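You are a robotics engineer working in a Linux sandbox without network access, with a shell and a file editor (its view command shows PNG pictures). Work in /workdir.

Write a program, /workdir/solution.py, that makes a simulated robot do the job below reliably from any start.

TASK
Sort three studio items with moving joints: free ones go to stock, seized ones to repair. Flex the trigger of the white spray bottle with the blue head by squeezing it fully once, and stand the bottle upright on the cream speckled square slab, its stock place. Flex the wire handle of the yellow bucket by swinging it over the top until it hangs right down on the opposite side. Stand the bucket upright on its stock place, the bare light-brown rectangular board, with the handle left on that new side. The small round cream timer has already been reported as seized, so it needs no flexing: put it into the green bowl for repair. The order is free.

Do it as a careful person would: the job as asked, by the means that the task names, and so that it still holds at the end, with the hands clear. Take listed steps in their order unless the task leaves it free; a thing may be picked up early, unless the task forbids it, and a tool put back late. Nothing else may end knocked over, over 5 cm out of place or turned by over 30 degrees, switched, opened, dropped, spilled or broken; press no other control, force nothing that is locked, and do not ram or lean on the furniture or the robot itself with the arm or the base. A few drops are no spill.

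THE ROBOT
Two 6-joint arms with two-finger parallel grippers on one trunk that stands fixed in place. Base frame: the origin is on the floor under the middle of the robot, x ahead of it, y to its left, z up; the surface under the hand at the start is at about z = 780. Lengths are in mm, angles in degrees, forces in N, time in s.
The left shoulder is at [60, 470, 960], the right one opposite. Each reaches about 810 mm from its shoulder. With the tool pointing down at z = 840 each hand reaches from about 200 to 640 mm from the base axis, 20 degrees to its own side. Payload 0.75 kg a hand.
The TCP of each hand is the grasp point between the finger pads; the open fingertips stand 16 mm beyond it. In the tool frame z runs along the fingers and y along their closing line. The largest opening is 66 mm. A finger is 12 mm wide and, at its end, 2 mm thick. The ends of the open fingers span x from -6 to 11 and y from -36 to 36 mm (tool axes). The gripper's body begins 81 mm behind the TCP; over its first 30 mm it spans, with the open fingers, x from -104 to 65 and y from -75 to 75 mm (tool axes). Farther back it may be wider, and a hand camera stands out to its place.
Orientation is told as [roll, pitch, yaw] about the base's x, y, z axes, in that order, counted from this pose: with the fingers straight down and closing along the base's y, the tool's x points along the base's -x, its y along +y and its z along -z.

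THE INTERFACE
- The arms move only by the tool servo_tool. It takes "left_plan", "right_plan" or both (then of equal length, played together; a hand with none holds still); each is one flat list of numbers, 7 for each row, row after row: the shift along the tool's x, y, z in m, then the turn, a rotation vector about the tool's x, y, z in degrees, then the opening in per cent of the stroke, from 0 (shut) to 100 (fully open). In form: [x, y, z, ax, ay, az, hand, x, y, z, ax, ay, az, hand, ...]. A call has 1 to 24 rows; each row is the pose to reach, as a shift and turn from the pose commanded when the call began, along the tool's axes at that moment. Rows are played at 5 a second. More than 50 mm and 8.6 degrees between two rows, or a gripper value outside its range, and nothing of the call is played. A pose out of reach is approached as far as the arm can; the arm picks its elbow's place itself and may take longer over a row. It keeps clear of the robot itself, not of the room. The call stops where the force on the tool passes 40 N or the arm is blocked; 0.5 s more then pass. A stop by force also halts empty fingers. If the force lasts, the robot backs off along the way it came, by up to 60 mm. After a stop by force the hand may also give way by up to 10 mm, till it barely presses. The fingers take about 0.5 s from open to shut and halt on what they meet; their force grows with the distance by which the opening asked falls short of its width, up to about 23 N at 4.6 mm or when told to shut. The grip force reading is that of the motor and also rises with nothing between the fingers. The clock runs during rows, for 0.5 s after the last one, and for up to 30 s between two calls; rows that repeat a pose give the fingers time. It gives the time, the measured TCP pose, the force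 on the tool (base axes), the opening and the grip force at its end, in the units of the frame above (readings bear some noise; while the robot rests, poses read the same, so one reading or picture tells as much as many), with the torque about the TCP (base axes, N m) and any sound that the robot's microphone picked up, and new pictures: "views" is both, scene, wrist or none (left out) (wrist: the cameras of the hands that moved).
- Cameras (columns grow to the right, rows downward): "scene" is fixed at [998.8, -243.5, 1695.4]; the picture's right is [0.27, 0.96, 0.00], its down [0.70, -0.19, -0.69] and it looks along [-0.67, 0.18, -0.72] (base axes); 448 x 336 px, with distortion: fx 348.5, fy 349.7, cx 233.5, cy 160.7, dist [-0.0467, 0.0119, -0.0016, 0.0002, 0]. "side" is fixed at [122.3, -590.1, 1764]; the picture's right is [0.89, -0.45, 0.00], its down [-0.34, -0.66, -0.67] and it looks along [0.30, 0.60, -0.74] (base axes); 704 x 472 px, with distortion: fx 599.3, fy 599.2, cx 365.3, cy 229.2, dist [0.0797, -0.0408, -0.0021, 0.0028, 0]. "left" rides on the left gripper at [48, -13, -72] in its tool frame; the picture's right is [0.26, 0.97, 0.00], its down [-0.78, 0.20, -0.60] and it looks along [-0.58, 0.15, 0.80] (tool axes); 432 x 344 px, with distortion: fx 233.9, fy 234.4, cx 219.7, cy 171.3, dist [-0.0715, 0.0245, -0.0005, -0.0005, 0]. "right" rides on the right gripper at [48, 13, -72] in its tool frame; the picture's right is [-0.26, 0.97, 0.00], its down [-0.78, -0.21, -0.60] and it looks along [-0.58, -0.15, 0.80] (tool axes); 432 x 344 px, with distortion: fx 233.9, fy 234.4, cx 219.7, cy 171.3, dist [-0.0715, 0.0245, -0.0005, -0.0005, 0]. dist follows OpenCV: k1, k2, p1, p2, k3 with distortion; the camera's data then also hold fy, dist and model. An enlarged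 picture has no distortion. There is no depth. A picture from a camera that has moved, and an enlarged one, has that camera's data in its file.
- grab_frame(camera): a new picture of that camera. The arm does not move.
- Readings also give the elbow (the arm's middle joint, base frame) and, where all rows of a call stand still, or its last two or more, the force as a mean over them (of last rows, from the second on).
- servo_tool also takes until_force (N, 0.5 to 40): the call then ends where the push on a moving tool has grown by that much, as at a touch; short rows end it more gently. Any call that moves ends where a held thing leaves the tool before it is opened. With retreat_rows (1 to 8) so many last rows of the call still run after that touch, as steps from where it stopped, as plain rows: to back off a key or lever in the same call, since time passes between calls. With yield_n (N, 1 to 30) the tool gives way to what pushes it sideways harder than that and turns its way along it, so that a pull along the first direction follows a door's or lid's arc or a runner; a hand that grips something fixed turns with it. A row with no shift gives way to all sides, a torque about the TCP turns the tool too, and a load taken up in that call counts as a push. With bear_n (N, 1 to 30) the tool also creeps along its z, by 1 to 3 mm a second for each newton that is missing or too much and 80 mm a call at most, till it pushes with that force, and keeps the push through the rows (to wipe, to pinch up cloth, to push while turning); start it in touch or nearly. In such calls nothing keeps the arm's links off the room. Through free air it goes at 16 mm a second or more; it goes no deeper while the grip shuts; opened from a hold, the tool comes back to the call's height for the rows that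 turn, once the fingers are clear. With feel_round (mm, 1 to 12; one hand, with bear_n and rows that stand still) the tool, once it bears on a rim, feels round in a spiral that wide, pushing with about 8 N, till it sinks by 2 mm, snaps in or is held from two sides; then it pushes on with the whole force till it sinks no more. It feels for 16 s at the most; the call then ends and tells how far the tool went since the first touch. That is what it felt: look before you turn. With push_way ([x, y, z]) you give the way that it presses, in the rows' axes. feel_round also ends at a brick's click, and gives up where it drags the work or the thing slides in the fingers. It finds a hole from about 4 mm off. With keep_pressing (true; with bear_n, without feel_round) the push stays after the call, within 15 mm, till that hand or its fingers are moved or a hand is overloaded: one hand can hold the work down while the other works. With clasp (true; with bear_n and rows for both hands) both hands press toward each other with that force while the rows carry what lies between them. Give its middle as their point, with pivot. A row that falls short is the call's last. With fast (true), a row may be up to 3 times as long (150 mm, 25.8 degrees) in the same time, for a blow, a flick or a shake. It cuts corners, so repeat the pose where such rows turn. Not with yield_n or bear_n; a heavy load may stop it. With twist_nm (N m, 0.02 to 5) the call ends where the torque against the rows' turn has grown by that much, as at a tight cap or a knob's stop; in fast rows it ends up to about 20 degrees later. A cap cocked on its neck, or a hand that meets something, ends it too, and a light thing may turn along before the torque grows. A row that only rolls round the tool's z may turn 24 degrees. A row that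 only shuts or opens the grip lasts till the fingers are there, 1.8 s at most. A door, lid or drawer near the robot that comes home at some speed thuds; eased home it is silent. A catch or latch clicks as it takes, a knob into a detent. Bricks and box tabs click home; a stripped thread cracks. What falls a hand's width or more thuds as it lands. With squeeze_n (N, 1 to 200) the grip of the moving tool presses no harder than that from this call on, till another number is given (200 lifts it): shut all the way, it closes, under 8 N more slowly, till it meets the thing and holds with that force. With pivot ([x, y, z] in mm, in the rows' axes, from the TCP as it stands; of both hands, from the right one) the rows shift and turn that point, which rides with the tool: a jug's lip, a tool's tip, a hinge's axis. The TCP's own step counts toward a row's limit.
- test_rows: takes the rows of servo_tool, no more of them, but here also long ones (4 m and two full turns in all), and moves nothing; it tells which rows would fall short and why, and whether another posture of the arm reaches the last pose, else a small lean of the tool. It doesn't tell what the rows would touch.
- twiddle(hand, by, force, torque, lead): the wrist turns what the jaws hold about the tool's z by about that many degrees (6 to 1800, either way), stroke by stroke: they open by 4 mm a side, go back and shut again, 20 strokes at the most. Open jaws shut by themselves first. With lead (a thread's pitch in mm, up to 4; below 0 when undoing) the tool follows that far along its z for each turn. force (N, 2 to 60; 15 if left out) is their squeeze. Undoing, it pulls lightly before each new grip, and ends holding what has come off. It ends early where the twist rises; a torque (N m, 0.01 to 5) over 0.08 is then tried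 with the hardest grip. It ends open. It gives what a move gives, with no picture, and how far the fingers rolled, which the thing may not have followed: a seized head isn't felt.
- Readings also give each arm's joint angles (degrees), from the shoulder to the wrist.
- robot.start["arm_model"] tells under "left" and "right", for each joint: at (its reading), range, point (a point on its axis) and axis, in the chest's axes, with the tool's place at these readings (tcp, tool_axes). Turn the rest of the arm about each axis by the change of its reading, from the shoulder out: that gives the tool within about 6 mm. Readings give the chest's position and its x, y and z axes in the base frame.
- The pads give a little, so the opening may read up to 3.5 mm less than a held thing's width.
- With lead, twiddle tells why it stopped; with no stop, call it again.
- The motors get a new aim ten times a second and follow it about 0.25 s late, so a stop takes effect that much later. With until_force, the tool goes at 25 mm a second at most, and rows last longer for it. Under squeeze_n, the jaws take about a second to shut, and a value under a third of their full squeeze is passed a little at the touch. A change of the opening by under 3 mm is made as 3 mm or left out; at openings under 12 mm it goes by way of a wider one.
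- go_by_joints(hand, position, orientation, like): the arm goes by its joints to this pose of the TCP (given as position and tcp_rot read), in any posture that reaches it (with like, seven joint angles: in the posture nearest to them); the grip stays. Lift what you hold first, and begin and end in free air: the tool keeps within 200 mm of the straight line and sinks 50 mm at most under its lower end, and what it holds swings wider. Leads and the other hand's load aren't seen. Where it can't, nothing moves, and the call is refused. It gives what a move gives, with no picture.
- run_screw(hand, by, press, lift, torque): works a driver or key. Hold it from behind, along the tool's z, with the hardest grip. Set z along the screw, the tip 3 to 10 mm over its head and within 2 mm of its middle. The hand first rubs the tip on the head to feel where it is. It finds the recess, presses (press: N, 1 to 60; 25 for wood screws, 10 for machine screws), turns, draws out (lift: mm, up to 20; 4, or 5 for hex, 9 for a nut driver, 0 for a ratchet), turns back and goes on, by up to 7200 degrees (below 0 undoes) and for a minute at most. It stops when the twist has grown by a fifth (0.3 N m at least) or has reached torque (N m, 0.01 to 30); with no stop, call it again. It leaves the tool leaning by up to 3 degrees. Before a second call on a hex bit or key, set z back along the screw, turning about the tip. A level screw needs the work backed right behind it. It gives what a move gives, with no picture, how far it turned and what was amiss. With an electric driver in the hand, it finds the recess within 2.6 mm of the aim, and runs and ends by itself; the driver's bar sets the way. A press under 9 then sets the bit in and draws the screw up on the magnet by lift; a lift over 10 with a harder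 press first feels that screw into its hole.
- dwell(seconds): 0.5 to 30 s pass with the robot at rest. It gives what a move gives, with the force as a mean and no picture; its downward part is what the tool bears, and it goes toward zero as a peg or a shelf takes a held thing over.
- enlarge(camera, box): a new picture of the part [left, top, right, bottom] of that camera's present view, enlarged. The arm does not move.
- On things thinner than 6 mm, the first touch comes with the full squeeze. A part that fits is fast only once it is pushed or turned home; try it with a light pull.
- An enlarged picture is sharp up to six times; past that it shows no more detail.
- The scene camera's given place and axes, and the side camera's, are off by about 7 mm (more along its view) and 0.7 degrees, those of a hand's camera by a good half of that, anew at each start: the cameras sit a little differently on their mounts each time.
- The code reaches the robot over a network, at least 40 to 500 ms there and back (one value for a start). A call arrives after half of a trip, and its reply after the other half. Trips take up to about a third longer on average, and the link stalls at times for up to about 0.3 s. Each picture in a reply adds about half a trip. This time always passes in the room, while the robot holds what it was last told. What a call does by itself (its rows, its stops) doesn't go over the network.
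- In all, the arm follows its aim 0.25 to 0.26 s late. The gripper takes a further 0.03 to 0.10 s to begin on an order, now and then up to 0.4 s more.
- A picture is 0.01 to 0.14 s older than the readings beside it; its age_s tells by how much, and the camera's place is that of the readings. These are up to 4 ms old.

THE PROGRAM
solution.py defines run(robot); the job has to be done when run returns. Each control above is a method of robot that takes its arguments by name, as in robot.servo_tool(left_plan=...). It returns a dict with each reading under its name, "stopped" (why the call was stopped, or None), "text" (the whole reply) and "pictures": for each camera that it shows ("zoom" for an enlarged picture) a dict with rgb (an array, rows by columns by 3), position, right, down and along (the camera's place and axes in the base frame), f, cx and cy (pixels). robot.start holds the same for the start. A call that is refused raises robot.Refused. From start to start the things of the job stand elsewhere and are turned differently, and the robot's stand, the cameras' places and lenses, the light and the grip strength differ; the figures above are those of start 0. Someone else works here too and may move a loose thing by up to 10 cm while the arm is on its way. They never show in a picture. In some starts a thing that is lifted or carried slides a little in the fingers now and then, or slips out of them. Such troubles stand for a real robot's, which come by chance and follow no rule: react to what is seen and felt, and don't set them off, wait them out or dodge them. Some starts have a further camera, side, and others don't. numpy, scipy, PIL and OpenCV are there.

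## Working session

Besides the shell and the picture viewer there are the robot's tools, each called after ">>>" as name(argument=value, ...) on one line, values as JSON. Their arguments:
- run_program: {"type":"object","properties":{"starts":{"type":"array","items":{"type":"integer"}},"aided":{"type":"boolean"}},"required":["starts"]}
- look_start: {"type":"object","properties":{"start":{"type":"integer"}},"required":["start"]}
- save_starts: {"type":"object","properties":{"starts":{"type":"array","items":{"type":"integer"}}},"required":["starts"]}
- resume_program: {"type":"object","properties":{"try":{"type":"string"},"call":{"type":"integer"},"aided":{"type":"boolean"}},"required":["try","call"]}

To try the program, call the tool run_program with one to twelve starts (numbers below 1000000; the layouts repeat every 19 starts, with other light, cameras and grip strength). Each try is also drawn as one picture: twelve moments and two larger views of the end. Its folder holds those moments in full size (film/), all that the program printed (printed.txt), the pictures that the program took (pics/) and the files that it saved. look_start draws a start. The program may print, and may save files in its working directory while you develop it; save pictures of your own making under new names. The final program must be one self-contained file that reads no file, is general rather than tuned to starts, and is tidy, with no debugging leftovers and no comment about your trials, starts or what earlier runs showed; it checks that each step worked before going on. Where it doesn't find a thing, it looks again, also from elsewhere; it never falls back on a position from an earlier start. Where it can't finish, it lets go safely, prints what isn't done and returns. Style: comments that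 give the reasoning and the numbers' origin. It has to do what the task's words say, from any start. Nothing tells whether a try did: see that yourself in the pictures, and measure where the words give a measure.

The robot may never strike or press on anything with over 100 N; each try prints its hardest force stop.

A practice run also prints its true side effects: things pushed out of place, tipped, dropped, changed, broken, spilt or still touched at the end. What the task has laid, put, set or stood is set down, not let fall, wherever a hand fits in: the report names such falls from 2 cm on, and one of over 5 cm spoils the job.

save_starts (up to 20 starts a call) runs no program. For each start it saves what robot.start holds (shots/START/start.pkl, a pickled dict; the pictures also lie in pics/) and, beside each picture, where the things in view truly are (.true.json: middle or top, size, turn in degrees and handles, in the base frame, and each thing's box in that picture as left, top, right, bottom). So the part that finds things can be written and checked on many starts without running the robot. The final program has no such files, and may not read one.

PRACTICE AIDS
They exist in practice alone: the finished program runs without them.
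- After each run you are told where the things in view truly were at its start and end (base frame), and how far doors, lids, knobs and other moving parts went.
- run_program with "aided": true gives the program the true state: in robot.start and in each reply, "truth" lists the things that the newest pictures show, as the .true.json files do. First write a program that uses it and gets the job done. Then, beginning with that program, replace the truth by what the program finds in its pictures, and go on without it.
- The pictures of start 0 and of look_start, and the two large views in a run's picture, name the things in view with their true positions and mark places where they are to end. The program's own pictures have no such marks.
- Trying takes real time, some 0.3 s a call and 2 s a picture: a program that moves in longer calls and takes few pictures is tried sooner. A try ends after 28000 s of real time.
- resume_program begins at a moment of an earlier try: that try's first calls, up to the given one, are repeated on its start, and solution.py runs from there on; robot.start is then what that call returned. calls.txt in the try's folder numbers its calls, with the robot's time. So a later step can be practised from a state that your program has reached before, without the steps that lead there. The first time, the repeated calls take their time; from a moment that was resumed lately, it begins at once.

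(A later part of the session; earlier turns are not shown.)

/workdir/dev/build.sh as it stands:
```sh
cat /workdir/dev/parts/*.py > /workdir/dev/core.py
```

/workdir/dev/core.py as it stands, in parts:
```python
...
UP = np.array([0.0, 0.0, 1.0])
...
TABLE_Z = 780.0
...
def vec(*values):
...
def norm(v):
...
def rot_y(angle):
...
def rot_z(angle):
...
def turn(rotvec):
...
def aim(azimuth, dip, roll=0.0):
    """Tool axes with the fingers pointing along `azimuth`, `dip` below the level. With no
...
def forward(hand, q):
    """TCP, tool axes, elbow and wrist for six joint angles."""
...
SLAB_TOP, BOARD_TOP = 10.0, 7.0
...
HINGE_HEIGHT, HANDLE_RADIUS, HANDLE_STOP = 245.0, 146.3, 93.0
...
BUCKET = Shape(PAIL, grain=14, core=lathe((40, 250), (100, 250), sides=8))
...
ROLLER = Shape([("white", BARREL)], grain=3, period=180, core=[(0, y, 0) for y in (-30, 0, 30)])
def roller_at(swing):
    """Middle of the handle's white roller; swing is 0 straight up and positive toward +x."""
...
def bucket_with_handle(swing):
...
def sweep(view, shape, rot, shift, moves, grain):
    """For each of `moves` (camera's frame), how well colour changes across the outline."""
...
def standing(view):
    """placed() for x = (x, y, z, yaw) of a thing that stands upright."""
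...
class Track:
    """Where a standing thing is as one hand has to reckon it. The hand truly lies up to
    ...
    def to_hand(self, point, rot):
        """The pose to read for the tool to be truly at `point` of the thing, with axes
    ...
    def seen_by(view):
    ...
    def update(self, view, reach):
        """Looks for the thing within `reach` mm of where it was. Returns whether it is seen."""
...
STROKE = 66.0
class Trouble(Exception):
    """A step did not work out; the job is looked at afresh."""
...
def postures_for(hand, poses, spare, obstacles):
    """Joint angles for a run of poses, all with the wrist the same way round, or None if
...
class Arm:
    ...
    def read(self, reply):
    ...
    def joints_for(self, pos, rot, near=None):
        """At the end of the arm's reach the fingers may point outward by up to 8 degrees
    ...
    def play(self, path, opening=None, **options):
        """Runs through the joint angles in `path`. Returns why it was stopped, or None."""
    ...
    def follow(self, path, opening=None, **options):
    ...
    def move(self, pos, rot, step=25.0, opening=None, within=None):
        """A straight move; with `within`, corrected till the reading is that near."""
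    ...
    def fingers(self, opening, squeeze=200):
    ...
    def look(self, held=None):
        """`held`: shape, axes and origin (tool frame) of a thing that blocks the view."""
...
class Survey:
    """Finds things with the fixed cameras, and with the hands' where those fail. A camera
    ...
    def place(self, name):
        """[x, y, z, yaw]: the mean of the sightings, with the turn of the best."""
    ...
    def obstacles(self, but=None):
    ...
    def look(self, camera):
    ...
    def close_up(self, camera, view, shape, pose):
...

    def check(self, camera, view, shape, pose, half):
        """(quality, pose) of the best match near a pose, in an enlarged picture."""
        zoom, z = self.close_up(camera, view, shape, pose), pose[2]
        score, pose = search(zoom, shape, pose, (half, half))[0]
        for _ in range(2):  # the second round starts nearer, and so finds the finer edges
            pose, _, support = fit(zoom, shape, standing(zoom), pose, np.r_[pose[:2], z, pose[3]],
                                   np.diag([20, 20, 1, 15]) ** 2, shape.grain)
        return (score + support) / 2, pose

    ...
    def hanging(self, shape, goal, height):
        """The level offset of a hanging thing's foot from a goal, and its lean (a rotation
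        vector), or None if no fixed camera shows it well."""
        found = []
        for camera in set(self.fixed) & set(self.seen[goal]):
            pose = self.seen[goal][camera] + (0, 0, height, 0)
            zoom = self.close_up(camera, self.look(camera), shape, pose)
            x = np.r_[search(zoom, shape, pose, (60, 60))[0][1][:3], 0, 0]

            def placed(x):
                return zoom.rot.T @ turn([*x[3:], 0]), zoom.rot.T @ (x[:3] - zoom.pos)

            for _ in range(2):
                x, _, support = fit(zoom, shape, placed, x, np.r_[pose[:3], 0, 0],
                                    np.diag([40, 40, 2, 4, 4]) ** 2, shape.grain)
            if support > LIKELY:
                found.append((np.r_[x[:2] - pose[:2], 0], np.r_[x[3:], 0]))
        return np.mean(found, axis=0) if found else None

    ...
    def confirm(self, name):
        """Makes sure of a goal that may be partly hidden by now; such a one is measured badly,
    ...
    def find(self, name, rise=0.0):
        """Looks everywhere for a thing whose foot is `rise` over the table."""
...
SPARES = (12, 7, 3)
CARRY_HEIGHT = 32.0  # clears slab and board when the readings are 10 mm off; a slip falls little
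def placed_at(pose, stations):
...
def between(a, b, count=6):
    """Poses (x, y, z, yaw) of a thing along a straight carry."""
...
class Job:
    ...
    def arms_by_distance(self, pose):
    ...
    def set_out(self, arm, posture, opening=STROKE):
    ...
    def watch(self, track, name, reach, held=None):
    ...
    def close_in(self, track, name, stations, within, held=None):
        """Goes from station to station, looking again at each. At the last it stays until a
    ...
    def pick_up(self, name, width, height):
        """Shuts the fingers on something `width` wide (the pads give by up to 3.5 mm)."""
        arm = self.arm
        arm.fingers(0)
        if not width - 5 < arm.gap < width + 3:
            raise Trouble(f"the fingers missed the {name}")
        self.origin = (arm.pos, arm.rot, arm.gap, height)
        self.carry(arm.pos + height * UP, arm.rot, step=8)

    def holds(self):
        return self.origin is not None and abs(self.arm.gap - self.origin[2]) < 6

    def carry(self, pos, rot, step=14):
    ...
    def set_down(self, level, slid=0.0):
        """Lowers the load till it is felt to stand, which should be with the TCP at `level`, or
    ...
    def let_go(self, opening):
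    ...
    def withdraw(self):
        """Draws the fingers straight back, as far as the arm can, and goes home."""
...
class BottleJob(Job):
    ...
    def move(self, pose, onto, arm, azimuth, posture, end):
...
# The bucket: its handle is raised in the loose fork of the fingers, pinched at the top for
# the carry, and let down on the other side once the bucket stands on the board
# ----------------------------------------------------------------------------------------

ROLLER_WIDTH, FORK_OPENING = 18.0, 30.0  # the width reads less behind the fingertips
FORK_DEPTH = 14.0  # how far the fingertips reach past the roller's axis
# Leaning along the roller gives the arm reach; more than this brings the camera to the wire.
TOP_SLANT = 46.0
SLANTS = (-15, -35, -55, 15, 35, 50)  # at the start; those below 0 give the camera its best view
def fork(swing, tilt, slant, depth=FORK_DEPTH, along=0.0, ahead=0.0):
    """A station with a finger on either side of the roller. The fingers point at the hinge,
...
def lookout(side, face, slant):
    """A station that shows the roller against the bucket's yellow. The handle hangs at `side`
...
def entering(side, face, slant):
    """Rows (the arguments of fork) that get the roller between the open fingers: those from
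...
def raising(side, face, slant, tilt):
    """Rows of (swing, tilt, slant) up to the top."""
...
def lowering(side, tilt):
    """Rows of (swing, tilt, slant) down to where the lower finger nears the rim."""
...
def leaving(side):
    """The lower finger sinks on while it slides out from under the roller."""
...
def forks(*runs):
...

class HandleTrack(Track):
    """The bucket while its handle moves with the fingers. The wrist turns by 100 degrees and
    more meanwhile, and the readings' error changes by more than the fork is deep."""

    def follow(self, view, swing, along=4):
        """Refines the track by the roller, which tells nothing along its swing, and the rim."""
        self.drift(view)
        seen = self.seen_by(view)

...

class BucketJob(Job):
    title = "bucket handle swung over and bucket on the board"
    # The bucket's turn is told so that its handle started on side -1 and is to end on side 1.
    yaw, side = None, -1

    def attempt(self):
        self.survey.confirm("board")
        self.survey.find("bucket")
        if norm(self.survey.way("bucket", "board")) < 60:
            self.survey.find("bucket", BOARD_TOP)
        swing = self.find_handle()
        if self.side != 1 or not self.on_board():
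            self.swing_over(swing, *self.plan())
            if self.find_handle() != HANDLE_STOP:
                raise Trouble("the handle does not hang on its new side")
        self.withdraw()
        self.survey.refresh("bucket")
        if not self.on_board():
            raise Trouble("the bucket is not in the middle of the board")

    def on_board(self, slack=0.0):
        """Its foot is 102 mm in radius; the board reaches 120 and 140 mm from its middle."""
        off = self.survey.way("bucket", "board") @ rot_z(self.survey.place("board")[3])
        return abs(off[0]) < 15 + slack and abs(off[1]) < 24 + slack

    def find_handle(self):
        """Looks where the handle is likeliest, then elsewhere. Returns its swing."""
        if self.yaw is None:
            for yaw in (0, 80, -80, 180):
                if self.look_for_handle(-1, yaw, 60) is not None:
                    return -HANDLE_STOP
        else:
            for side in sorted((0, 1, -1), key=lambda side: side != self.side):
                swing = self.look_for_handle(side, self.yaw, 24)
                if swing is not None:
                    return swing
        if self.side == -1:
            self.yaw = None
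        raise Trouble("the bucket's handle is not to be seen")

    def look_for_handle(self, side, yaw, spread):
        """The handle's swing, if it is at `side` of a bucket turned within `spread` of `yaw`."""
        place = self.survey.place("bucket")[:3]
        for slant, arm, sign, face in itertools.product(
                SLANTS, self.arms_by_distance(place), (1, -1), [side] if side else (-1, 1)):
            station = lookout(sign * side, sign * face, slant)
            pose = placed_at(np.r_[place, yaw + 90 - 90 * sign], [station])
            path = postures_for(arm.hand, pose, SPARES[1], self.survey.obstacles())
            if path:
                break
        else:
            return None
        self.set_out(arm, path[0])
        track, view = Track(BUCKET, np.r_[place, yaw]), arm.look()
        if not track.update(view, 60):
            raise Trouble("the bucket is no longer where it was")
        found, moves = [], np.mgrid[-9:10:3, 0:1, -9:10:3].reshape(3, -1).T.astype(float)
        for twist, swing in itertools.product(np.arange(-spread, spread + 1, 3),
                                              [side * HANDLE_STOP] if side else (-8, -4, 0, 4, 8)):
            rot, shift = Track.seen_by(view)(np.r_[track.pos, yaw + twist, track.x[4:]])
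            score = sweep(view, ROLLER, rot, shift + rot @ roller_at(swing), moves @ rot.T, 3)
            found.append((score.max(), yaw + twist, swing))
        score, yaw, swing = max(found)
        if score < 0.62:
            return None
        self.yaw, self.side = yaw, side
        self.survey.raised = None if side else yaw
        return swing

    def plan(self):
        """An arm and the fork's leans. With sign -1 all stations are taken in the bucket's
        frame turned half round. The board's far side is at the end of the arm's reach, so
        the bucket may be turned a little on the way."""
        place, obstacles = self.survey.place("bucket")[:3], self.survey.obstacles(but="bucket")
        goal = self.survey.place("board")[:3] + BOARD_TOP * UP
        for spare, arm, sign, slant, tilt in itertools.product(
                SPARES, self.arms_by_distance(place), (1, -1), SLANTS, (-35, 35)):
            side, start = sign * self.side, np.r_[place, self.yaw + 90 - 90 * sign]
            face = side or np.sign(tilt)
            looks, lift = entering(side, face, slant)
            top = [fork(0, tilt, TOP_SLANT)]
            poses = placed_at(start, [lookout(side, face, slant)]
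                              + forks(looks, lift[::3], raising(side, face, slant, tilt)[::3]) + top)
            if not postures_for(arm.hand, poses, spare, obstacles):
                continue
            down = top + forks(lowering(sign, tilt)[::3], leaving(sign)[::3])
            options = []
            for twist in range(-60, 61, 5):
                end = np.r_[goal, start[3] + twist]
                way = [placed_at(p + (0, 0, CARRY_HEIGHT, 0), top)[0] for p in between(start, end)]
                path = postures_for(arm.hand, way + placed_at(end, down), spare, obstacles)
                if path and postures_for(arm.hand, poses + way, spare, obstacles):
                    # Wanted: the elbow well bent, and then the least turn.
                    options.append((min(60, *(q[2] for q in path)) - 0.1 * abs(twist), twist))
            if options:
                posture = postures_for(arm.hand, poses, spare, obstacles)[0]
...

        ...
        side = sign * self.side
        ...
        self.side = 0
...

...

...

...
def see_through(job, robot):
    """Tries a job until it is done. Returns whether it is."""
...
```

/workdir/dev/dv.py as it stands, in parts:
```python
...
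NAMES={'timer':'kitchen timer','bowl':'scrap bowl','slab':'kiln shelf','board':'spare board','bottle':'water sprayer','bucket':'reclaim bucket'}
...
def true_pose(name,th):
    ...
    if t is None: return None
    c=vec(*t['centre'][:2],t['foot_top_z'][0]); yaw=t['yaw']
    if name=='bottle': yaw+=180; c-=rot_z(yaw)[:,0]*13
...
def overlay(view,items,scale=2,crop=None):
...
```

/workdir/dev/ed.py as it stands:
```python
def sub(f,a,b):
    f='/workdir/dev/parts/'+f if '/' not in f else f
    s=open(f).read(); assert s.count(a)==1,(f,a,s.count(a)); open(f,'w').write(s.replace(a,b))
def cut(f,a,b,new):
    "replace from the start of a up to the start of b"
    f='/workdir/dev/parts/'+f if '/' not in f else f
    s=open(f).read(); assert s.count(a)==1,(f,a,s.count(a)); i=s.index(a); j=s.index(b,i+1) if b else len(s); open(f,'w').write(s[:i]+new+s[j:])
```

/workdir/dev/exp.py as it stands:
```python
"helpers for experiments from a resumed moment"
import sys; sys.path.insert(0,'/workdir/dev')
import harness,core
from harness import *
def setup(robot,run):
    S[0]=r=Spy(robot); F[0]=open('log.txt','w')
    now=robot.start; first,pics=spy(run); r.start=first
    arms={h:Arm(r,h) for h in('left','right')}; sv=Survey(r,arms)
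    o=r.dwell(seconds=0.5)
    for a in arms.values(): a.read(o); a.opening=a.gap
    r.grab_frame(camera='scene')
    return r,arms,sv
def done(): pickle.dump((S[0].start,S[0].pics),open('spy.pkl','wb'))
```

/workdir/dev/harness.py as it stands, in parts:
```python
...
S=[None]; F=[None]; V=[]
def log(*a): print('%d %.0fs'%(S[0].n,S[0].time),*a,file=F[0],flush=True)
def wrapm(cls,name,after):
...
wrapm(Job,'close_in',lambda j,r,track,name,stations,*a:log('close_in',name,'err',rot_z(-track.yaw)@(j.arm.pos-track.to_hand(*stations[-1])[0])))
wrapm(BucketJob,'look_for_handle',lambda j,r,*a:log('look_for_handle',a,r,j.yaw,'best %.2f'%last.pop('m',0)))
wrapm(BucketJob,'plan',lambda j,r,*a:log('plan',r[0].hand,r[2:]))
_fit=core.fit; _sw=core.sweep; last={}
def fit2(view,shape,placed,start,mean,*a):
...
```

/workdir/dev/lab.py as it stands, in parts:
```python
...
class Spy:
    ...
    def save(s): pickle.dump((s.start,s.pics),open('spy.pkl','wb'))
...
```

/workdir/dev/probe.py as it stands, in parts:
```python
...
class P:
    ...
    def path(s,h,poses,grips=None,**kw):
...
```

>>> resume_program(try="027_start209", call=103, aided=true)

```text
start 209: the program ran to its end; ended at 129 s after 21 calls; force stops 0; side effects: none; picture: runs/030_start209/film.png
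truly, at the start (base frame, mm): kitchen timer middle [304.0, 220.0, 797.0], turned 9.0 degrees; scrap bowl middle [324.0, 389.0, 806.0], turned 92.0 degrees; reclaim bucket handle middle [347.0, -240.0, 1018.0], turned to 93.0 degrees (shut 93.0, open -93.0); trigger of the water sprayer middle [570.0, 92.0, 939.0], turned to -0.0 degrees (shut 0.0, open 22.0); water sprayer middle [570.0, 63.0, 882.0], turned -90.0 degrees; kiln shelf middle [531.0, 311.0, 785.0], turned -85.0 degrees; reclaim bucket middle [480.0, -240.0, 912.0], turned -90.0 degrees; spare board middle [400.0, 20.0, 783.0], turned -90.0 degrees; dial middle [304.0, 220.0, 828.0], turned to 0.0 degrees (shut 0.0, open 355.0)
truly, at the end (base frame, mm): kitchen timer middle [322.0, 386.0, 804.0], turned 39.0 degrees; scrap bowl middle [325.0, 389.0, 806.0], turned 92.0 degrees; reclaim bucket handle middle [347.0, -240.0, 1018.0], turned to 93.0 degrees (shut 93.0, open -93.0); trigger of the water sprayer middle [570.0, 90.0, 939.0], turned to -0.0 degrees (shut 0.0, open 22.0); water sprayer middle [570.0, 60.0, 882.0], turned -89.0 degrees; kiln shelf middle [531.0, 311.0, 785.0], turned -85.0 degrees; reclaim bucket middle [480.0, -240.0, 912.0], turned -90.0 degrees; spare board middle [400.0, 20.0, 783.0], turned -90.0 degrees; clay slab middle [778.0, 4.0, 796.0], turned -90.0 degrees; ware board middle [777.0, -8.0, 783.0], turned -90.0 degrees; sgraffito tool middle [773.0, 174.0, 794.0], turned -80.0 degrees; pencil middle [772.0, 201.0, 784.0], turned -33.0 degrees; paper pattern middle [720.0, 290.0, 781.0], its own corners [[591.0, 327.0, 780.0], [668.0, 169.0, 780.0], [839.0, 252.0, 786.0], [777.0, 380.0, 787.0]], 100% lying open; slip brush middle [752.0, -192.0, 841.0], turned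 -56.0 degrees; slip cup middle [792.0, -192.0, 808.0], turned -90.0 degrees; dial middle [322.0, 386.0, 835.0], turned to 0.0 degrees (shut 0.0, open 355.0)
truly, parts that move: reclaim bucket handle turns from 93 (shut) to -93 (open) degrees: 93 at the start, 93 to 93 on the way, 93 at the end; trigger of the water sprayer turns from 0 (shut) to 22 (open) degrees: -0 at the start, -0 to -0 on the way, -0 at the end; dial turns from 0 (shut) to 355 (open) degrees: 0 at the start, 0 to 0 on the way, 0 at the end
[ 15.8   6.1 165.1] [ 14.6   7.2 173.8] [ 14.5   7.2 174.7] [ 12.7   6.5 173.7] [ 14.7   5.7 175. ] [ 12.4  25.5 173.2] 
 [-0.  -3.1 -0.3  0.6 -0.1 -0.1 -0.1] [570.0, 60.0, 882.0] -89.0 0
(15, 172, 36) [ 14.6  35.4 172.7] 
(17, 172, 36) [ 16.6  35.5 173.8] 
(19, 172, 36) [ 17.4  35.3 171. ] 
(15, 172, 36) [ 15.3  36.1 171.1] 
(13, 172, 36) [ 11.3  35.6 174.7] 
(11, 172, 36) [ 10.3  35.7 173.4] 
(15, 172, 36) [ 12.4  36.  169.9] 
(15, 170, 36) [ 13.7  36.2 170.6] 
(15, 173, 36) [ 13.2  36.3 174. ] 
(15, 173, 33) [ 13.8  34.  174.2] 
(15, 173, 38) [ 12.6  37.3 173.2] 
(15, 168, 38) [ 12.5  36.9 172.4]
```

```bash
cd /workdir/dev; cat > ../solution.py <<'E'
import sys; sys.path.insert(0,'/workdir/dev')
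from exp import *
def run(robot):
    r,arms,sv=setup(robot,'027_start209'); a=arms['left']; a.side=vec(1,1,-1,0,0,0); a.opening=66
    np.set_printoptions(precision=2,sign=' ',floatmode='fixed')
    a.move(a.pos-20*a.rot[:,2],a.rot)
    rng=np.random.default_rng(0); q0=a.q.copy()
    for j in (0,1,2,3,4):
        out=[]
        for d in (1,.5,-.5,-.5,.5,-.5,-.5,.5,.5,-1):
            if j==1: d*=1.2
            b=a.q.copy(); q=b.copy(); q[j]+=d; a.play([q]); out.append(a.q-b)
        print(j,np.array(out)[:,j],'others',np.abs(np.delete(out,j,1)).max(0))
    done()
E
```

```text
(no output)
```

>>> resume_program(try="027_start209", call=86)

```text
start 209: the program ran to its end; ended at 143 s after 53 calls; force stops 0; side effects: none; picture: runs/031_start209/film.png
truly, at the start (base frame, mm): kitchen timer middle [304.0, 220.0, 797.0], turned 9.0 degrees; scrap bowl middle [324.0, 389.0, 806.0], turned 92.0 degrees; reclaim bucket handle middle [347.0, -240.0, 1018.0], turned to 93.0 degrees (shut 93.0, open -93.0); trigger of the water sprayer middle [570.0, 92.0, 939.0], turned to -0.0 degrees (shut 0.0, open 22.0); water sprayer middle [570.0, 63.0, 882.0], turned -90.0 degrees; kiln shelf middle [531.0, 311.0, 785.0], turned -85.0 degrees; reclaim bucket middle [480.0, -240.0, 912.0], turned -90.0 degrees; spare board middle [400.0, 20.0, 783.0], turned -90.0 degrees; dial middle [304.0, 220.0, 828.0], turned to 0.0 degrees (shut 0.0, open 355.0)
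truly, at the end (base frame, mm): kitchen timer middle [322.0, 386.0, 804.0], turned 39.0 degrees; scrap bowl middle [325.0, 389.0, 806.0], turned 92.0 degrees; reclaim bucket handle middle [347.0, -240.0, 1018.0], turned to 93.0 degrees (shut 93.0, open -93.0); trigger of the water sprayer middle [570.0, 92.0, 939.0], turned to -0.0 degrees (shut 0.0, open 22.0); water sprayer middle [570.0, 63.0, 882.0], turned -90.0 degrees; kiln shelf middle [531.0, 311.0, 785.0], turned -85.0 degrees; reclaim bucket middle [480.0, -240.0, 912.0], turned -90.0 degrees; spare board middle [400.0, 20.0, 783.0], turned -90.0 degrees; clay slab middle [778.0, 4.0, 796.0], turned -90.0 degrees; sgraffito tool middle [773.0, 174.0, 794.0], turned -80.0 degrees; ware board middle [777.0, -8.0, 783.0], turned -90.0 degrees; pencil middle [772.0, 201.0, 784.0], turned -33.0 degrees; paper pattern middle [720.0, 290.0, 781.0], its own corners [[591.0, 327.0, 780.0], [668.0, 169.0, 780.0], [839.0, 252.0, 786.0], [777.0, 380.0, 787.0]], 100% lying open; slip brush middle [752.0, -192.0, 841.0], turned -56.0 degrees; dial middle [322.0, 386.0, 835.0], turned to 0.0 degrees (shut 0.0, open 355.0); slip cup middle [792.0, -192.0, 808.0], turned -90.0 degrees
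truly, parts that move: reclaim bucket handle turns from 93 (shut) to -93 (open) degrees: 93 at the start, 93 to 93 on the way, 93 at the end; trigger of the water sprayer turns from 0 (shut) to 22 (open) degrees: -0 at the start, -0 to -0 on the way, -0 at the end; dial turns from 0 (shut) to 355 (open) degrees: 0 at the start, 0 to 0 on the way, 0 at the end
0 [ 1.00  0.60 -0.60 -0.40  0.30 -0.40 -0.50  0.50  0.50 -1.10] others [ 0.10  0.30  0.30  0.10  0.40]
1 [ 1.00  0.70 -0.20 -0.60  0.20 -0.10 -0.60  0.10  0.70 -0.70] others [ 0.00  0.10  0.20  0.00  0.40]
2 [ 0.40  0.40 -0.50 -0.30  0.40 -0.20 -0.50  0.10  0.50 -0.80] others [ 0.00  0.20  0.20  0.10  0.40]
3 [ 0.70  0.60 -0.60 -0.50  0.70 -0.30 -0.80  0.10  1.10 -1.00] others [ 0.10  0.10  0.10  0.10  0.20]
4 [ 1.20  0.40 -0.10 -0.50  0.20 -0.20 -0.60  0.30  0.40 -0.60] others [ 0.10  0.10  0.10  0.30  0.40]
```

```bash
cd /workdir/dev; cat > ../solution.py <<'E'
import sys; sys.path.insert(0,'/workdir/dev')
from exp import *
def rim(z,roll,dip=83.3):
    return vec(-130-(z-240)*.117,0,z),aim(0,dip,roll)
def run(robot):
    r,arms,sv=setup(robot,'027_start213'); a=arms['right']
    sv.find('bucket'); sv.find('board'); j=BucketJob(arms,sv)
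    def T(): 
        r.grab_frame(camera='scene'); t=r.th['reclaim bucket']; print(t['centre'],t['yaw'],'tilt',t['tilt'],t['foot_top_z'],r.th['reclaim bucket handle']['now'],'gap',a.gap,a.pos,r.dwell(seconds=1)['right_wrist_force'])
    pose=np.r_[sv.place('bucket')[:3],25]
    for roll in (90,-90):
        st=[rim(z,roll) for z in (380,330,295,236)]
        path=postures_for('right',placed_at(pose,st),7,sv.obstacles(but='bucket')); print(roll,path and path[0])
        if path and abs(path[0][5])<100: break
    j.set_out(a,path[0]); t=Track(BUCKET,pose); j.watch(t,'bucket',54)
    j.close_in(t,'bucket',st[1:3],3)
    a.move(*t.to_hand(*st[3]),step=10,within=2); T()
    a.fingers(0); T()
    for k in range(4):
        a.move(a.pos+20*UP,a.rot,step=6,within=3); T()
    a.look()
    done()
E
```

```text
(no output)
```

>>> resume_program(try="027_start213", call=229, aided=true)

```text
start 213: the program ran to its end; ended at 360 s after 40 calls; force stops 0; side effects: reclaim bucket is still touched; picture: runs/032_start213/film.png
truly, at the start (base frame, mm): kitchen timer middle [393.0, 163.0, 797.0], turned -102.0 degrees; scrap bowl middle [353.0, 393.0, 806.0], turned -71.0 degrees; reclaim bucket handle middle [347.0, -290.0, 1018.0], turned to 93.0 degrees (shut 93.0, open -93.0); trigger of the water sprayer middle [570.0, 42.0, 939.0], turned to -0.0 degrees (shut 0.0, open 22.0); water sprayer middle [570.0, 13.0, 882.0], turned -90.0 degrees; kiln shelf middle [545.0, 250.0, 785.0], turned -4.0 degrees; reclaim bucket middle [480.0, -290.0, 912.0], turned -90.0 degrees; spare board middle [400.0, -30.0, 783.0], turned -90.0 degrees
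truly, at the end (base frame, mm): kitchen timer middle [354.0, 389.0, 804.0], turned -73.0 degrees; scrap bowl middle [354.0, 392.0, 806.0], turned -71.0 degrees; reclaim bucket handle middle [611.0, -264.0, 1088.0], turned to -93.0 degrees (shut 93.0, open -93.0); trigger of the water sprayer middle [549.0, 293.0, 949.0], turned to -0.0 degrees (shut 0.0, open 22.0); water sprayer middle [548.0, 264.0, 892.0], turned -92.0 degrees; kiln shelf middle [545.0, 250.0, 785.0], turned -4.0 degrees; reclaim bucket middle [473.0, -275.0, 990.0], turned -86.0 degrees; spare board middle [399.0, -28.0, 783.0], turned -90.0 degrees; dial middle [354.0, 389.0, 835.0], turned to 0.1 degrees (shut 0.0, open 355.0); pat of clay middle [603.0, -450.0, 800.0], turned -90.0 degrees; pat of clay middle [603.0, -546.0, 800.0], turned -2.0 degrees
truly, parts that move: reclaim bucket handle turns from 93 (shut) to -93 (open) degrees: 93 at the start, -93 to 93 on the way, -93 at the end; trigger of the water sprayer turns from 0 (shut) to 22 (open) degrees: -0 at the start, -0 to 22 on the way, -0 at the end; dial turns from 0 (shut) to 355 (open) degrees: 0 at the start, 0 to 0.1 on the way, 0.1 at the end
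90 [ 24.5 -10.7  82.6   0.1 101.4  89.5]
[484.0, -277.0, 912.0] -91.0 tilt 0 [780.0, 1045.0] -93.0 gap 66.0 [ 365.1 -333.9 1014.1] [-2.6, -1.2, 2.8]
[481.0, -271.0, 913.0] -86.0 tilt 0 [780.0, 1046.0] -93.0 gap 4.2 [ 366.8 -335.  1012.7] [-1.3, -2.1, 2.2]
[474.0, -272.0, 926.0] -86.0 tilt 4 [782.0, 1071.0] -93.0 gap 4.2 [ 366.  -334.3 1033.4] [7.0, 3.1, -9.6]
[473.0, -274.0, 944.0] -86.0 tilt 4 [799.0, 1090.0] -93.0 gap 4.2 [ 365.2 -336.1 1052.3] [4.2, 1.3, -12.9]
[472.0, -275.0, 966.0] -86.0 tilt 4 [820.0, 1112.0] -93.0 gap 4.2 [ 364.7 -336.4 1074. ] [3.7, 0.6, -11.2]
[473.0, -276.0, 988.0] -86.0 tilt 4 [844.0, 1132.0] -93.0 gap 4.2 [ 364.2 -336.7 1095.3] [2.7, 1.3, -10.4]
```

```bash
cd /workdir/dev; python3 - <<'E'
from ed import *
sub('76_bucket.py','''# the carry, and let down on the other side once the bucket stands on the board
''','''# the carry, and let down on the other side once the bucket stands on the board. Where the
# handle is out of reach, or is to stay as it hangs, the bucket is carried by its rim.
''')
sub('76_bucket.py','''class HandleTrack(Track):''','''def at_rim(roll):
    """Stations for pinching the rim at -x from above, along the wall, which leans by 6.7 degrees."""
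    return [(vec(-102 - 0.117 * z, 0, z), aim(0, 83.3, roll)) for z in (380, 330, 295, 236)]


class HandleTrack(Track):''')
sub('76_bucket.py','''FORK_DEPTH = 14.0''','''RIM_WIDTH = 6.5
FORK_DEPTH = 14.0''')
cut('76_bucket.py','class BucketJob(Job):',None,'''class BucketJob(Job):
    title = "bucket handle swung over and bucket on the board"
    # The bucket's turn is told so that its handle started on side -1 and is to end on side 1.
    yaw, side = None, -1
    # The two places known to be free for it, and their heights; "spot" is where it first stood.
    levels = {"board": BOARD_TOP, "spot": 0.0}

    def attempt(self):
        survey = self.survey
        for _ in range(5):
            survey.confirm("board")
            survey.find("bucket")
            survey.seen.setdefault("spot", survey.seen["bucket"])
            if norm(survey.way("bucket", "board")) < 100:
                survey.find("bucket", BOARD_TOP)
            swing = self.find_handle()
            if self.side == 1 and self.on_board():
                return self.withdraw()
            pose = np.r_[survey.place("bucket")[:3], self.yaw]
            plan = self.side != 1 and self.swing_plan(pose)
            if plan:
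                self.swing_over(swing, *plan)
            else:
                self.carry_by_rim(*self.rim_plan(pose))
            self.withdraw()
        raise Trouble("the bucket is not in the middle of the board")

    def on_board(self):
        """Its foot is 102 mm in radius; the board reaches 120 and 140 mm from its middle."""
        off = self.survey.way("bucket", "board") @ rot_z(self.survey.place("board")[3])
        return abs(off[0]) < 16 and abs(off[1]) < 26

    def stood_on(self, goal, yaw):
        return np.r_[self.survey.place(goal)[:2], TABLE_Z + self.levels[goal], yaw]

    def find_handle(self):
        """Looks where the handle is likeliest, then elsewhere. Returns its swing."""
        if self.yaw is None:
            places = [(-1, yaw) for yaw in (0, 80, -80, 180)]
        else:
            places = [(side, self.yaw) for side in sorted((1, -1, 0), key=lambda side: side != self.side)]
        for side, yaw in places:
            for view, pose, placed in self.views_of_handle(side, yaw):
                score, seen_yaw, swing = match_handle(view, placed, pose, side)
                if score > 0.62:  # the roller scores 0.7 and more, chance fits up to 0.6
                    self.yaw, self.side = seen_yaw, side
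                    self.survey.raised = None if side else seen_yaw
                    return swing
        if self.side == -1:
            self.yaw = None
        raise Trouble("the bucket's handle is not to be seen")

    def views_of_handle(self, side, yaw):
        """Pictures that would show the handle at `side`, with the bucket's pose in each."""
        if side == 1:  # it hangs away from the robot, toward the scene camera
            for zoom, pose in self.survey.close_ups(BUCKET, "bucket"):
                yield zoom, np.r_[pose[:3], yaw], standing(zoom)
        place = self.survey.place("bucket")[:3]
        for slant, arm, sign, face in itertools.product(
                SLANTS, self.arms_by_distance(place), (1, -1), [side] if side else (-1, 1)):
            station = lookout(sign * side, sign * face, slant)
            pose = placed_at(np.r_[place, yaw + 90 - 90 * sign], [station])
            path = postures_for(arm.hand, pose, SPARES[1], self.survey.obstacles())
            if path:
                self.set_out(arm, path[0])
                track, view = Track(BUCKET, np.r_[place, yaw]), arm.look()
                if not track.update(view, 60):
                    raise Trouble("the bucket is no longer where it was")
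                yield view, np.r_[track.pos, yaw, track.x[4:]], Track.seen_by(view)
                return

    def swing_plan(self, pose):
        """An arm, the fork's leans, and where to let the handle down, or None. With sign -1
        all stations are taken in the bucket's frame turned half round. The board's far side
        is at the end of the arm's reach, so the bucket is turned a little on the way."""
        obstacles = self.survey.obstacles(but="bucket")
        for goal, spare, arm, sign, slant, tilt in itertools.product(
                self.levels, SPARES, self.arms_by_distance(pose), (1, -1), SLANTS, (-35, 35)):
            side, start = sign * self.side, pose + (0, 0, 0, 90 - 90 * sign)
            face = side or np.sign(tilt)
            looks, lift = entering(side, face, slant)
            top = [fork(0, tilt, TOP_SLANT)]
            up = placed_at(start, [lookout(side, face, slant)]
                           + forks(looks, lift[::3], raising(side, face, slant, tilt)[::3]) + top)
            postures = postures_for(arm.hand, up, spare, obstacles)
            if not postures:
                continue
            down, options = top + forks(lowering(sign, tilt)[::3], leaving(sign)[::3]), []
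            for twist in range(-60, 61, 5):
                end = self.stood_on(goal, start[3] + twist)
                way = [placed_at(p + (0, 0, CARRY_HEIGHT, 0), top)[0] for p in between(start, end)]
                path = postures_for(arm.hand, way + placed_at(end, down), spare, obstacles)
                if path and postures_for(arm.hand, up + way, spare, obstacles):
                    # Wanted: the elbow well bent, and then the least turn.
                    options.append((min(60, *(q[2] for q in path)) - 0.1 * abs(twist), twist))
            if options:
                return arm, postures[0], start, sign, slant, tilt, goal, max(options)[1]
        return None

    def rim_plan(self, pose):
        """A carry to the board or, with the handle still to be swung, to where that can be
        done. The pinch is on the half of the rim that is free of the wire."""
        obstacles = self.survey.obstacles(but="bucket")
        for spare, goal, twist in itertools.product(SPARES[1:], ["board"] if self.side == 1 else self.levels,
                                                    (0, -25, 25, -50, 50, -80, 80)):
            for arm, aside, roll in itertools.product(self.arms_by_distance(pose),
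                                                      (0, 30, -30, 55, -55), (90, -90)):
                start = pose + (0, 0, 0, aside + 180 * (self.side == -1))
                end, stations = self.stood_on(goal, start[3] + twist), at_rim(roll)
                way = [placed_at(p + (0, 0, CARRY_HEIGHT, 0), stations)[-1] for p in between(start, end)]
                path = postures_for(arm.hand, placed_at(start, stations) + way
                                    + placed_at(end, stations[:1:-1]), spare, obstacles)
                if path:
                    if self.side == 1 or self.swing_plan(self.stood_on(goal, pose[3] + twist)):
                        return arm, path[0], start, stations, goal, twist
                    break
        raise Trouble("no arm can take the bucket to the board")

    def swing_over(self, swing, arm, posture, start, sign, slant, tilt, goal, twist):
        side = sign * self.side
        face = side or np.sign(tilt)
        self.set_out(arm, posture)
        track = HandleTrack(bucket_with_handle(sign * swing), start)
        self.watch(track, "bucket", 54)
        looks, lift = entering(side, face, slant)
        self.close_in(track, "bucket", forks(looks[:-1]), 1.2)
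        arm.move(*track.to_hand(*fork(*looks[-1])), step=6, within=1.2)
        self.watch(track, "bucket", 8)
        self.side = 0
        self.yaw = self.survey.raised = track.yaw + 90 - 90 * sign
        self.turn_handle(track, lift[:-2], 5)
        self.turn_handle(track, lift[-2:], 1)
        arm.fingers(FORK_OPENING)
        self.turn_handle(track, raising(side, face, slant, tilt), 2)
        top = fork(0, tilt, TOP_SLANT)
        for _ in range(2):
            arm.move(*track.to_hand(*top), step=6, within=2)
            track.follow(arm.look(), 0)
        self.stand_on(goal, twist, track, top, "handle")
        self.let_go(FORK_OPENING)
        track.cov = track.cov + np.diag([12, 12, 3, 2, 0, 0, 0]) ** 2
        track.follow(arm.look(), 0, along=32)
        self.turn_handle(track, lowering(sign, tilt), 2)
        self.guide(track, leaving(sign))
        self.side = 1
        arm.move(arm.pos - 40 * arm.rot[:, 2], arm.rot)

    def guide(self, track, rows):
        path = [self.arm.q]
        for station in forks(rows):
            goal = self.arm.joints_for(*track.to_hand(*station), path[-1])
            way = norm(forward(self.arm.hand, goal)[0] - forward(self.arm.hand, path[-1])[0])
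            path += list(np.linspace(path[-1], goal, int(way / 9) + 2)[1:])
        self.arm.follow(path[1:])

    def turn_handle(self, track, rows, every):
        for first in range(0, len(rows), every):
            part = rows[first:first + every]
            self.guide(track, part)
            track.follow(self.arm.look(), part[-1][0])

    def carry_by_rim(self, arm, posture, start, stations, goal, twist):
        self.set_out(arm, posture)
        track = Track(BUCKET, start)
        self.watch(track, "bucket", 54)
        self.close_in(track, "bucket", stations[1:-1], 3.0)
        self.stand_on(goal, twist, track, stations[-1], "rim")
        self.let_go(STROKE)

    def stand_on(self, goal, twist, track, grip, part):
        """Pinches handle or rim at the station `grip`, and stands the bucket on the goal."""
        arm, survey = self.arm, self.survey
        survey.confirm("board")
        under = survey.place("bucket")[2] - TABLE_Z
        arm.move(*track.to_hand(*grip), step=8, within=2)
        if part == "handle":
            self.pick_up(part, ROLLER_WIDTH, CARRY_HEIGHT - under)
        else:  # held by one side, it sags by 4 degrees, and the hand tips back by as much
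            self.pick_up(part, RIM_WIDTH, CARRY_HEIGHT - under + 4)
            track.x[4:] += 4 * rot_z(track.yaw + twist / 2)[:, 1]
            self.carry(arm.pos, track.to_hand(*grip)[1], step=5)
        track.x[:4] += np.r_[survey.way("bucket", goal) + (self.levels[goal] - under) * UP, twist]
        self.yaw += twist / 2  # the best guess, should it slip out on the way
        pos, rot = track.to_hand(*grip)
        self.carry(np.r_[pos[:2], arm.pos[2]], rot, step=11)
        self.yaw += twist / 2
        if survey.raised is not None:
            survey.raised = self.yaw
        survey.seen["bucket"] = {"hand": self.stood_on(goal, self.yaw)}
        self.hang_plumb(goal, track, grip, rot_z(track.yaw)[:, 1] * (part == "handle"))
        self.set_down(track.to_hand(*grip)[0][2])

    def hang_plumb(self, goal, track, grip, hinge):
        """The pads hold the bucket at whatever lean the hand has taken on, and 5 degrees put
        the foot 35 mm aside. So the hand is set right by what the fixed cameras see."""
        arm = self.arm
        for _ in range(3):
            arm.robot.dwell(seconds=1.5)  # the bucket stops swinging
            self.survey.confirm("board")
            seen = self.survey.hanging(BUCKET, goal, CARRY_HEIGHT)
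            if seen is None:
                return
            off, lean = seen
            lean -= (lean @ hinge) * hinge  # about the hinge it hangs freely
            off += np.cross(np.radians(lean), rot_z(track.yaw) @ grip[0]) * (1, 1, 0)
            if norm(off) < 6 and norm(lean) < 1.5:
                return
            track.x[:3] -= off
            track.x[4:] += lean
            pos, rot = track.to_hand(*grip)
            self.carry(np.r_[pos[:2], arm.pos[2]], rot, step=6)


''')
sub('76_bucket.py','''class HandleTrack(Track):''','''def match_handle(view, placed, pose, side):
    """(score, yaw, swing) of the roller's best match, within 60 degrees of the pose's turn."""
    found, moves = [(0, 0, 0)], np.mgrid[-9:10:3, 0:1, -9:10:3].reshape(3, -1).T.astype(float)
    for yaw, swing in itertools.product(pose[3] + np.arange(-60, 61, 3),
                                        [side * HANDLE_STOP] if side else (-8, -4, 0, 4, 8)):
        rot, shift = placed(np.r_[pose[:3], yaw, pose[4:]])
        roller = shift + rot @ roller_at(swing)
        if side * rot[:, 0] @ roller <= 0:  # else it is behind the bucket
            found.append((sweep(view, ROLLER, rot, roller, moves @ rot.T, 3).max(), yaw, swing))
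    return max(found)


class HandleTrack(Track):''')
sub('60_survey.py','''    def check(self, camera''','''    def close_ups(self, shape, name, height=0.0):
        """For each fixed camera that has seen a thing: an enlarged picture of a shape `height`
        over its place, and that pose."""
        for camera, pose in list(self.seen[name].items()):
            if camera in self.fixed:
                pose = pose + (0, 0, height, 0)
                yield self.close_up(camera, self.look(camera), shape, pose), pose

    def check(self, camera''')
sub('60_survey.py','''        for camera in set(self.fixed) & set(self.seen[goal]):
            pose = self.seen[goal][camera] + (0, 0, height, 0)
            zoom = self.close_up(camera, self.look(camera), shape, pose)
''','''        for zoom, pose in self.close_ups(shape, goal, height):
''')
sub('70_job.py','''abs(self.arm.gap - self.origin[2]) < 6''','''abs(self.arm.gap - self.origin[2]) < min(6, self.origin[2] / 2)''')
sub('70_job.py','''        arm = self.arm
        for back in (90, 60, 30):''','''        arm = self.arm
        if arm is None:
            return
        for back in (90, 60, 30):''')
s=open('harness.py').read()
s=s.replace("""wrapm(BucketJob,'look_for_handle',lambda j,r,*a:log('look_for_handle',a,r,j.yaw,'best %.2f'%last.pop('m',0)))
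wrapm(BucketJob,'plan',lambda j,r,*a:log('plan',r[0].hand,r[2:]))
""","""wrapm(core,'match_handle',lambda v,r,placed,pose,side:(log('match_handle',side,pose[3],np.array(r).round(2).tolist()),overlay(v,[(bucket_with_handle(r[2]),placed(np.r_[pose[:3],r[1],pose[4:]]))],1).save('v%03d.jpg'%S[0].n)))
wrapm(BucketJob,'swing_plan',lambda j,r,*a:log('plan',r and (r[0].hand,r[2:])))
wrapm(BucketJob,'rim_plan',lambda j,r,*a:log('rim_plan',r[0].hand,r[1:3],r[4:]))
""")
open('harness.py','w').write(s)
E
sh build.sh; cat > t_plan.py <<'E'
from dv import *
import core,sys
class A:
    def __init__(s,h): s.hand=h
arms={h:A(h) for h in('left','right')}
def survey(th,moved=None,d=(0,0,0,0)):
    s=Survey.__new__(Survey); s.raised=None; s.seen={n:{'c':true_pose(n,th)+(d if n==moved else 0)} for n in NAMES}; s.seen['spot']={'c':true_pose('bucket',th)}; s.find=lambda n,r=0:s.place(n); return s
last=[0]; _p=core.postures_for
def pf(h,p,spare,o): last[0]=spare; return _p(h,p,spare,o)
core.postures_for=pf
def bucket(s,side=-1):
    s.seen['bottle']={'c':s.place('slab')}; s.seen.pop('timer'); j=BucketJob(arms,s); pose=s.place('bucket'); j.yaw=pose[3]; j.side=side; out=''
    for _ in range(3):
      try:
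        r=j.side!=1 and j.swing_plan(pose)
        if r: out+='S(%s %d %d %d %s %d sp%d)'%(r[0].hand[0],*r[3:],last[0]); j.side=1
        else: r=j.rim_plan(pose); out+='R(%s %d %s %d)'%(r[0].hand[0],r[2][3]-pose[3],*r[-2:])
        pose=j.stood_on(r[-2],pose[3]+r[-1])
        if j.side==1 and r[-2]=='board': break
      except Trouble: return out+'NONE'
    return out
if __name__=='__main__':
  for i in (0,1,2,4,7,11):
    _,th=start(i); t=time.time()
    print(i,[bucket(survey(th),side) for side in(-1,0,1)],'%.1fs'%(time.time()-t))
    print('   moved',[bucket(survey(th,'bucket',vec(*d,0,0))) for d in((100,0),(-100,0),(0,100),(0,-100),(-70,-70))])
    print('   moved,1',[bucket(survey(th,'bucket',vec(*d,0,a)),1) for d,a in(((100,0),0),((-40,130),-15),((-80,260),-35),((-60,280),-55))])
    print('   board',[bucket(survey(th,'board',vec(*d,0,0))) for d in((100,0),(0,100),(70,70),(-70,70))],'%.1fs'%(time.time()-t))
E
python3 t_plan.py
```

```text
0 ['S(r 1 -15 -35 board -30 sp7)', 'S(r 1 -15 -35 board -30 sp7)', 'R(r 30 board 0)'] 0.2s
   moved ['S(r 1 -15 -35 board -30 sp7)', 'S(r 1 -15 35 board -60 sp12)', 'S(r 1 -15 -35 board -30 sp7)', 'S(r 1 -15 -35 board -30 sp7)', 'S(r 1 -15 -35 board -30 sp7)']
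   moved,1 ['R(r 30 board 0)', 'R(r 30 board 0)', 'R(l 0 board 0)', 'R(l 0 board 0)']
   board ['S(r 1 -15 -35 spot -45 sp12)R(r 55 board 25)', 'S(r 1 -15 -35 spot -45 sp12)NONE', 'S(r 1 -15 -35 spot -45 sp12)NONE', 'S(r 1 -15 -35 spot -45 sp12)R(r 55 board 25)'] 2.0s
1 ['S(r 1 -15 -35 board -30 sp12)', 'S(r 1 -15 -35 board -30 sp12)', 'R(r 0 board 0)'] 0.1s
   moved ['S(r 1 -15 -35 board -30 sp12)', 'S(r 1 -15 -35 board -30 sp3)', 'S(r 1 -15 -35 board -30 sp12)', 'S(r 1 -55 -35 board -30 sp12)', 'S(r 1 -35 -35 board -30 sp3)']
   moved,1 ['R(r 0 board 0)', 'R(r 0 board 0)', 'R(r 30 board 0)', 'R(r 55 board 0)']
   board ['S(r 1 -15 -35 board -50 sp12)', 'S(r 1 -15 -35 board -35 sp12)', 'S(r 1 -15 -35 board -40 sp12)', 'S(r 1 -15 -35 board -20 sp12)'] 0.7s
2 ['S(r 1 -15 -35 board -25 sp12)', 'S(r 1 -15 -35 board -25 sp12)', 'R(r 30 board 0)'] 0.1s
   moved ['S(r 1 -15 -35 board -25 sp12)', 'S(r 1 15 -35 board -25 sp12)', 'S(r 1 -15 -35 board -25 sp12)', 'S(r 1 -15 -35 board -25 sp12)', 'S(r 1 -15 -35 board -25 sp7)']
   moved,1 ['R(r 30 board 0)', 'R(r 30 board 0)', 'R(l 0 board 0)', 'R(l 0 board 0)']
   board ['S(r 1 -15 35 board -60 sp7)', 'S(r 1 -15 -35 spot -40 sp12)R(r 55 board 50)', 'S(r 1 -15 -35 spot -40 sp12)R(r 55 board 50)', 'S(r 1 -15 -35 board -20 sp7)'] 1.2s
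4 ['S(r 1 -15 -35 board -35 sp12)', 'S(r 1 -15 -35 board -35 sp12)', 'R(r 0 board 0)'] 0.1s
   moved ['S(r 1 -15 -35 board -30 sp12)', 'S(r 1 -15 -35 board -35 sp12)', 'S(r 1 -15 -35 board -35 sp12)', 'S(r 1 -15 -35 board -35 sp12)', 'S(r 1 -15 -35 board -35 sp7)']
   moved,1 ['R(r 0 board 0)', 'R(r 30 board 0)', 'R(r 55 board 0)', 'R(l 0 board 0)']
   board ['S(r 1 -15 -35 spot -50 sp12)R(r 55 board 25)', 'S(r 1 -15 -35 spot -50 sp12)R(r 55 board 50)', 'S(r 1 -15 -35 spot -50 sp12)R(r 55 board 50)', 'S(r 1 -15 -35 board -25 sp12)'] 1.3s
7 ['S(r 1 -15 -35 board -40 sp12)', 'S(r 1 -15 -35 board -40 sp12)', 'R(r 0 board 0)'] 0.1s
   moved ['NONE', 'S(r 1 -15 -35 board -40 sp12)', 'S(r 1 -15 -35 board -40 sp12)', 'S(r 1 -35 -35 board -40 sp12)', 'S(r 1 -35 -35 board -40 sp12)']
   moved,1 ['R(r 0 board 0)', 'R(r 0 board 0)', 'R(r 55 board 0)', 'NONE']
   board ['S(r 1 -15 -35 spot -60 sp12)R(r 55 board 25)', 'S(r 1 -15 -35 spot -60 sp12)R(r 55 board 25)', 'S(r 1 -15 -35 spot -60 sp12)R(r 55 board 50)', 'S(r 1 -15 -35 board -30 sp12)'] 1.9s
11 ['S(r 1 -15 35 board -40 sp7)', 'S(r 1 -15 -35 board -25 sp3)', 'R(r 30 board 0)'] 0.3s
   moved ['S(r 1 -15 -35 board -25 sp3)', 'S(r 1 -15 35 board -55 sp7)', 'S(r 1 -15 -35 board -25 sp3)', 'S(r 1 -15 -35 board -25 sp3)', 'S(r 1 -15 35 board -55 sp7)']
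   moved,1 ['R(r 30 board 0)', 'R(r 55 board 0)', 'R(l 0 board 0)', 'R(l 0 board 0)']
   board ['S(r 1 -15 -35 spot -35 sp12)R(r 55 board 25)', 'S(r 1 -15 -35 spot -35 sp12)NONE', 'S(r 1 -15 -35 spot -35 sp12)NONE', 'S(r 1 -15 -35 spot -35 sp12)R(r 55 board 50)'] 2.9s
```

```bash
cd /workdir/dev; python3 - <<'E'
from ed import *
sub('76_bucket.py','''            track.x[4:] += 4 * rot_z(track.yaw + twist / 2)[:, 1]
''','''            grip = (grip[0], rot_y(-4) @ grip[1])
''')
E
sh build.sh; cat > ../solution.py <<'E'
import sys; sys.path.insert(0,'/workdir/dev')
from exp import *
def run(robot):
    r,arms,sv=setup(robot,'027_start213')
    sv.find('bucket'); sv.find('board'); sv.find('bottle',10); sv.find('bowl'); j=BucketJob(arms,sv); j.yaw=-2; j.side=0
    print(see_through(j,r))
    done()
E
```

```text
(no output)
```

>>> resume_program(try="027_start213", call=229, aided=true)

```text
start 213: the program crashed; ended at 338 s after 32 calls; force stops 0; side effects: none; picture: runs/033_start213/film.png
truly, at the start (base frame, mm): kitchen timer middle [393.0, 163.0, 797.0], turned -102.0 degrees; scrap bowl middle [353.0, 393.0, 806.0], turned -71.0 degrees; reclaim bucket handle middle [347.0, -290.0, 1018.0], turned to 93.0 degrees (shut 93.0, open -93.0); trigger of the water sprayer middle [570.0, 42.0, 939.0], turned to -0.0 degrees (shut 0.0, open 22.0); water sprayer middle [570.0, 13.0, 882.0], turned -90.0 degrees; kiln shelf middle [545.0, 250.0, 785.0], turned -4.0 degrees; reclaim bucket middle [480.0, -290.0, 912.0], turned -90.0 degrees; spare board middle [400.0, -30.0, 783.0], turned -90.0 degrees
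truly, at the end (base frame, mm): kitchen timer middle [354.0, 389.0, 804.0], turned -73.0 degrees; scrap bowl middle [354.0, 392.0, 806.0], turned -71.0 degrees; reclaim bucket handle middle [617.0, -279.0, 1018.0], turned to -93.0 degrees (shut 93.0, open -93.0); trigger of the water sprayer middle [549.0, 293.0, 949.0], turned to -0.0 degrees (shut 0.0, open 22.0); water sprayer middle [548.0, 264.0, 892.0], turned -92.0 degrees; kiln shelf middle [545.0, 250.0, 785.0], turned -4.0 degrees; reclaim bucket middle [484.0, -277.0, 912.0], turned -91.0 degrees; spare board middle [400.0, -30.0, 783.0], turned -90.0 degrees; dial middle [354.0, 389.0, 835.0], turned to 0.1 degrees (shut 0.0, open 355.0)
truly, parts that move: reclaim bucket handle turns from 93 (shut) to -93 (open) degrees: 93 at the start, -93 to 93 on the way, -93 at the end; trigger of the water sprayer turns from 0 (shut) to 22 (open) degrees: -0 at the start, -0 to -0 on the way, -0 at the end; dial turns from 0 (shut) to 355 (open) degrees: 0.1 at the start, 0.1 to 0.1 on the way, 0.1 at the end
Traceback (most recent call last):
  File "solution.py", line 6, in run
    print(see_through(j,r))
          ~~~~~~~~~~~^^^^^
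  File "/workdir/dev/core.py", line 1608, in see_through
    job.attempt()
    ~~~~~~~~~~~^^
  File "/workdir/dev/core.py", line 1403, in attempt
    swing = self.find_handle()
  File "/workdir/dev/core.py", line 1431, in find_handle
    score, seen_yaw, swing = match_handle(view, placed, pose, side)
                             ~~~~~~~~~~~~^^^^^^^^^^^^^^^^^^^^^^^^^^
  File "/workdir/dev/harness.py", line 32, in g
    r=f(self,*a,**k)
  File "/workdir/dev/core.py", line 1352, in match_handle
    found.append((sweep(view, ROLLER, rot, roller, moves @ rot.T, 3).max(), yaw, swing))
                  ~~~~~^^^^^^^^^^^^^^^^^^^^^^^^^^^^^^^^^^^^^^^^^^^^^
  File "/workdir/dev/harness.py", line 70, in sw2
    r=_sw(view,shape,*a)
  File "/workdir/dev/core.py", line 382, in sweep
    step = np.clip(view.contrast(name, inside, outside), -0.3, 1)
                   ~~~~~~~~~~~~~^^^^^^^^^^^^^^^^^^^^^^^
  File "/workdir/dev/core.py", line 297, in contrast
    finger = abs(sample(self.covered, outside) - sample(self.covered, inside))
                 ~~~~~~^^^^^^^^^^^^^^^^^^^^^^^
  File "/workdir/dev/core.py", line 219, in sample
    got = cv2.remap(image, flat, None, cv2.INTER_LINEAR, borderValue=(outside,) * 4)
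cv2.error: OpenCV(4.12.0) /io/opencv/modules/imgproc/src/imgwarp.cpp:694: error: (-215:Assertion failed) !ssize.empty() in function 'remapBilinear'
```

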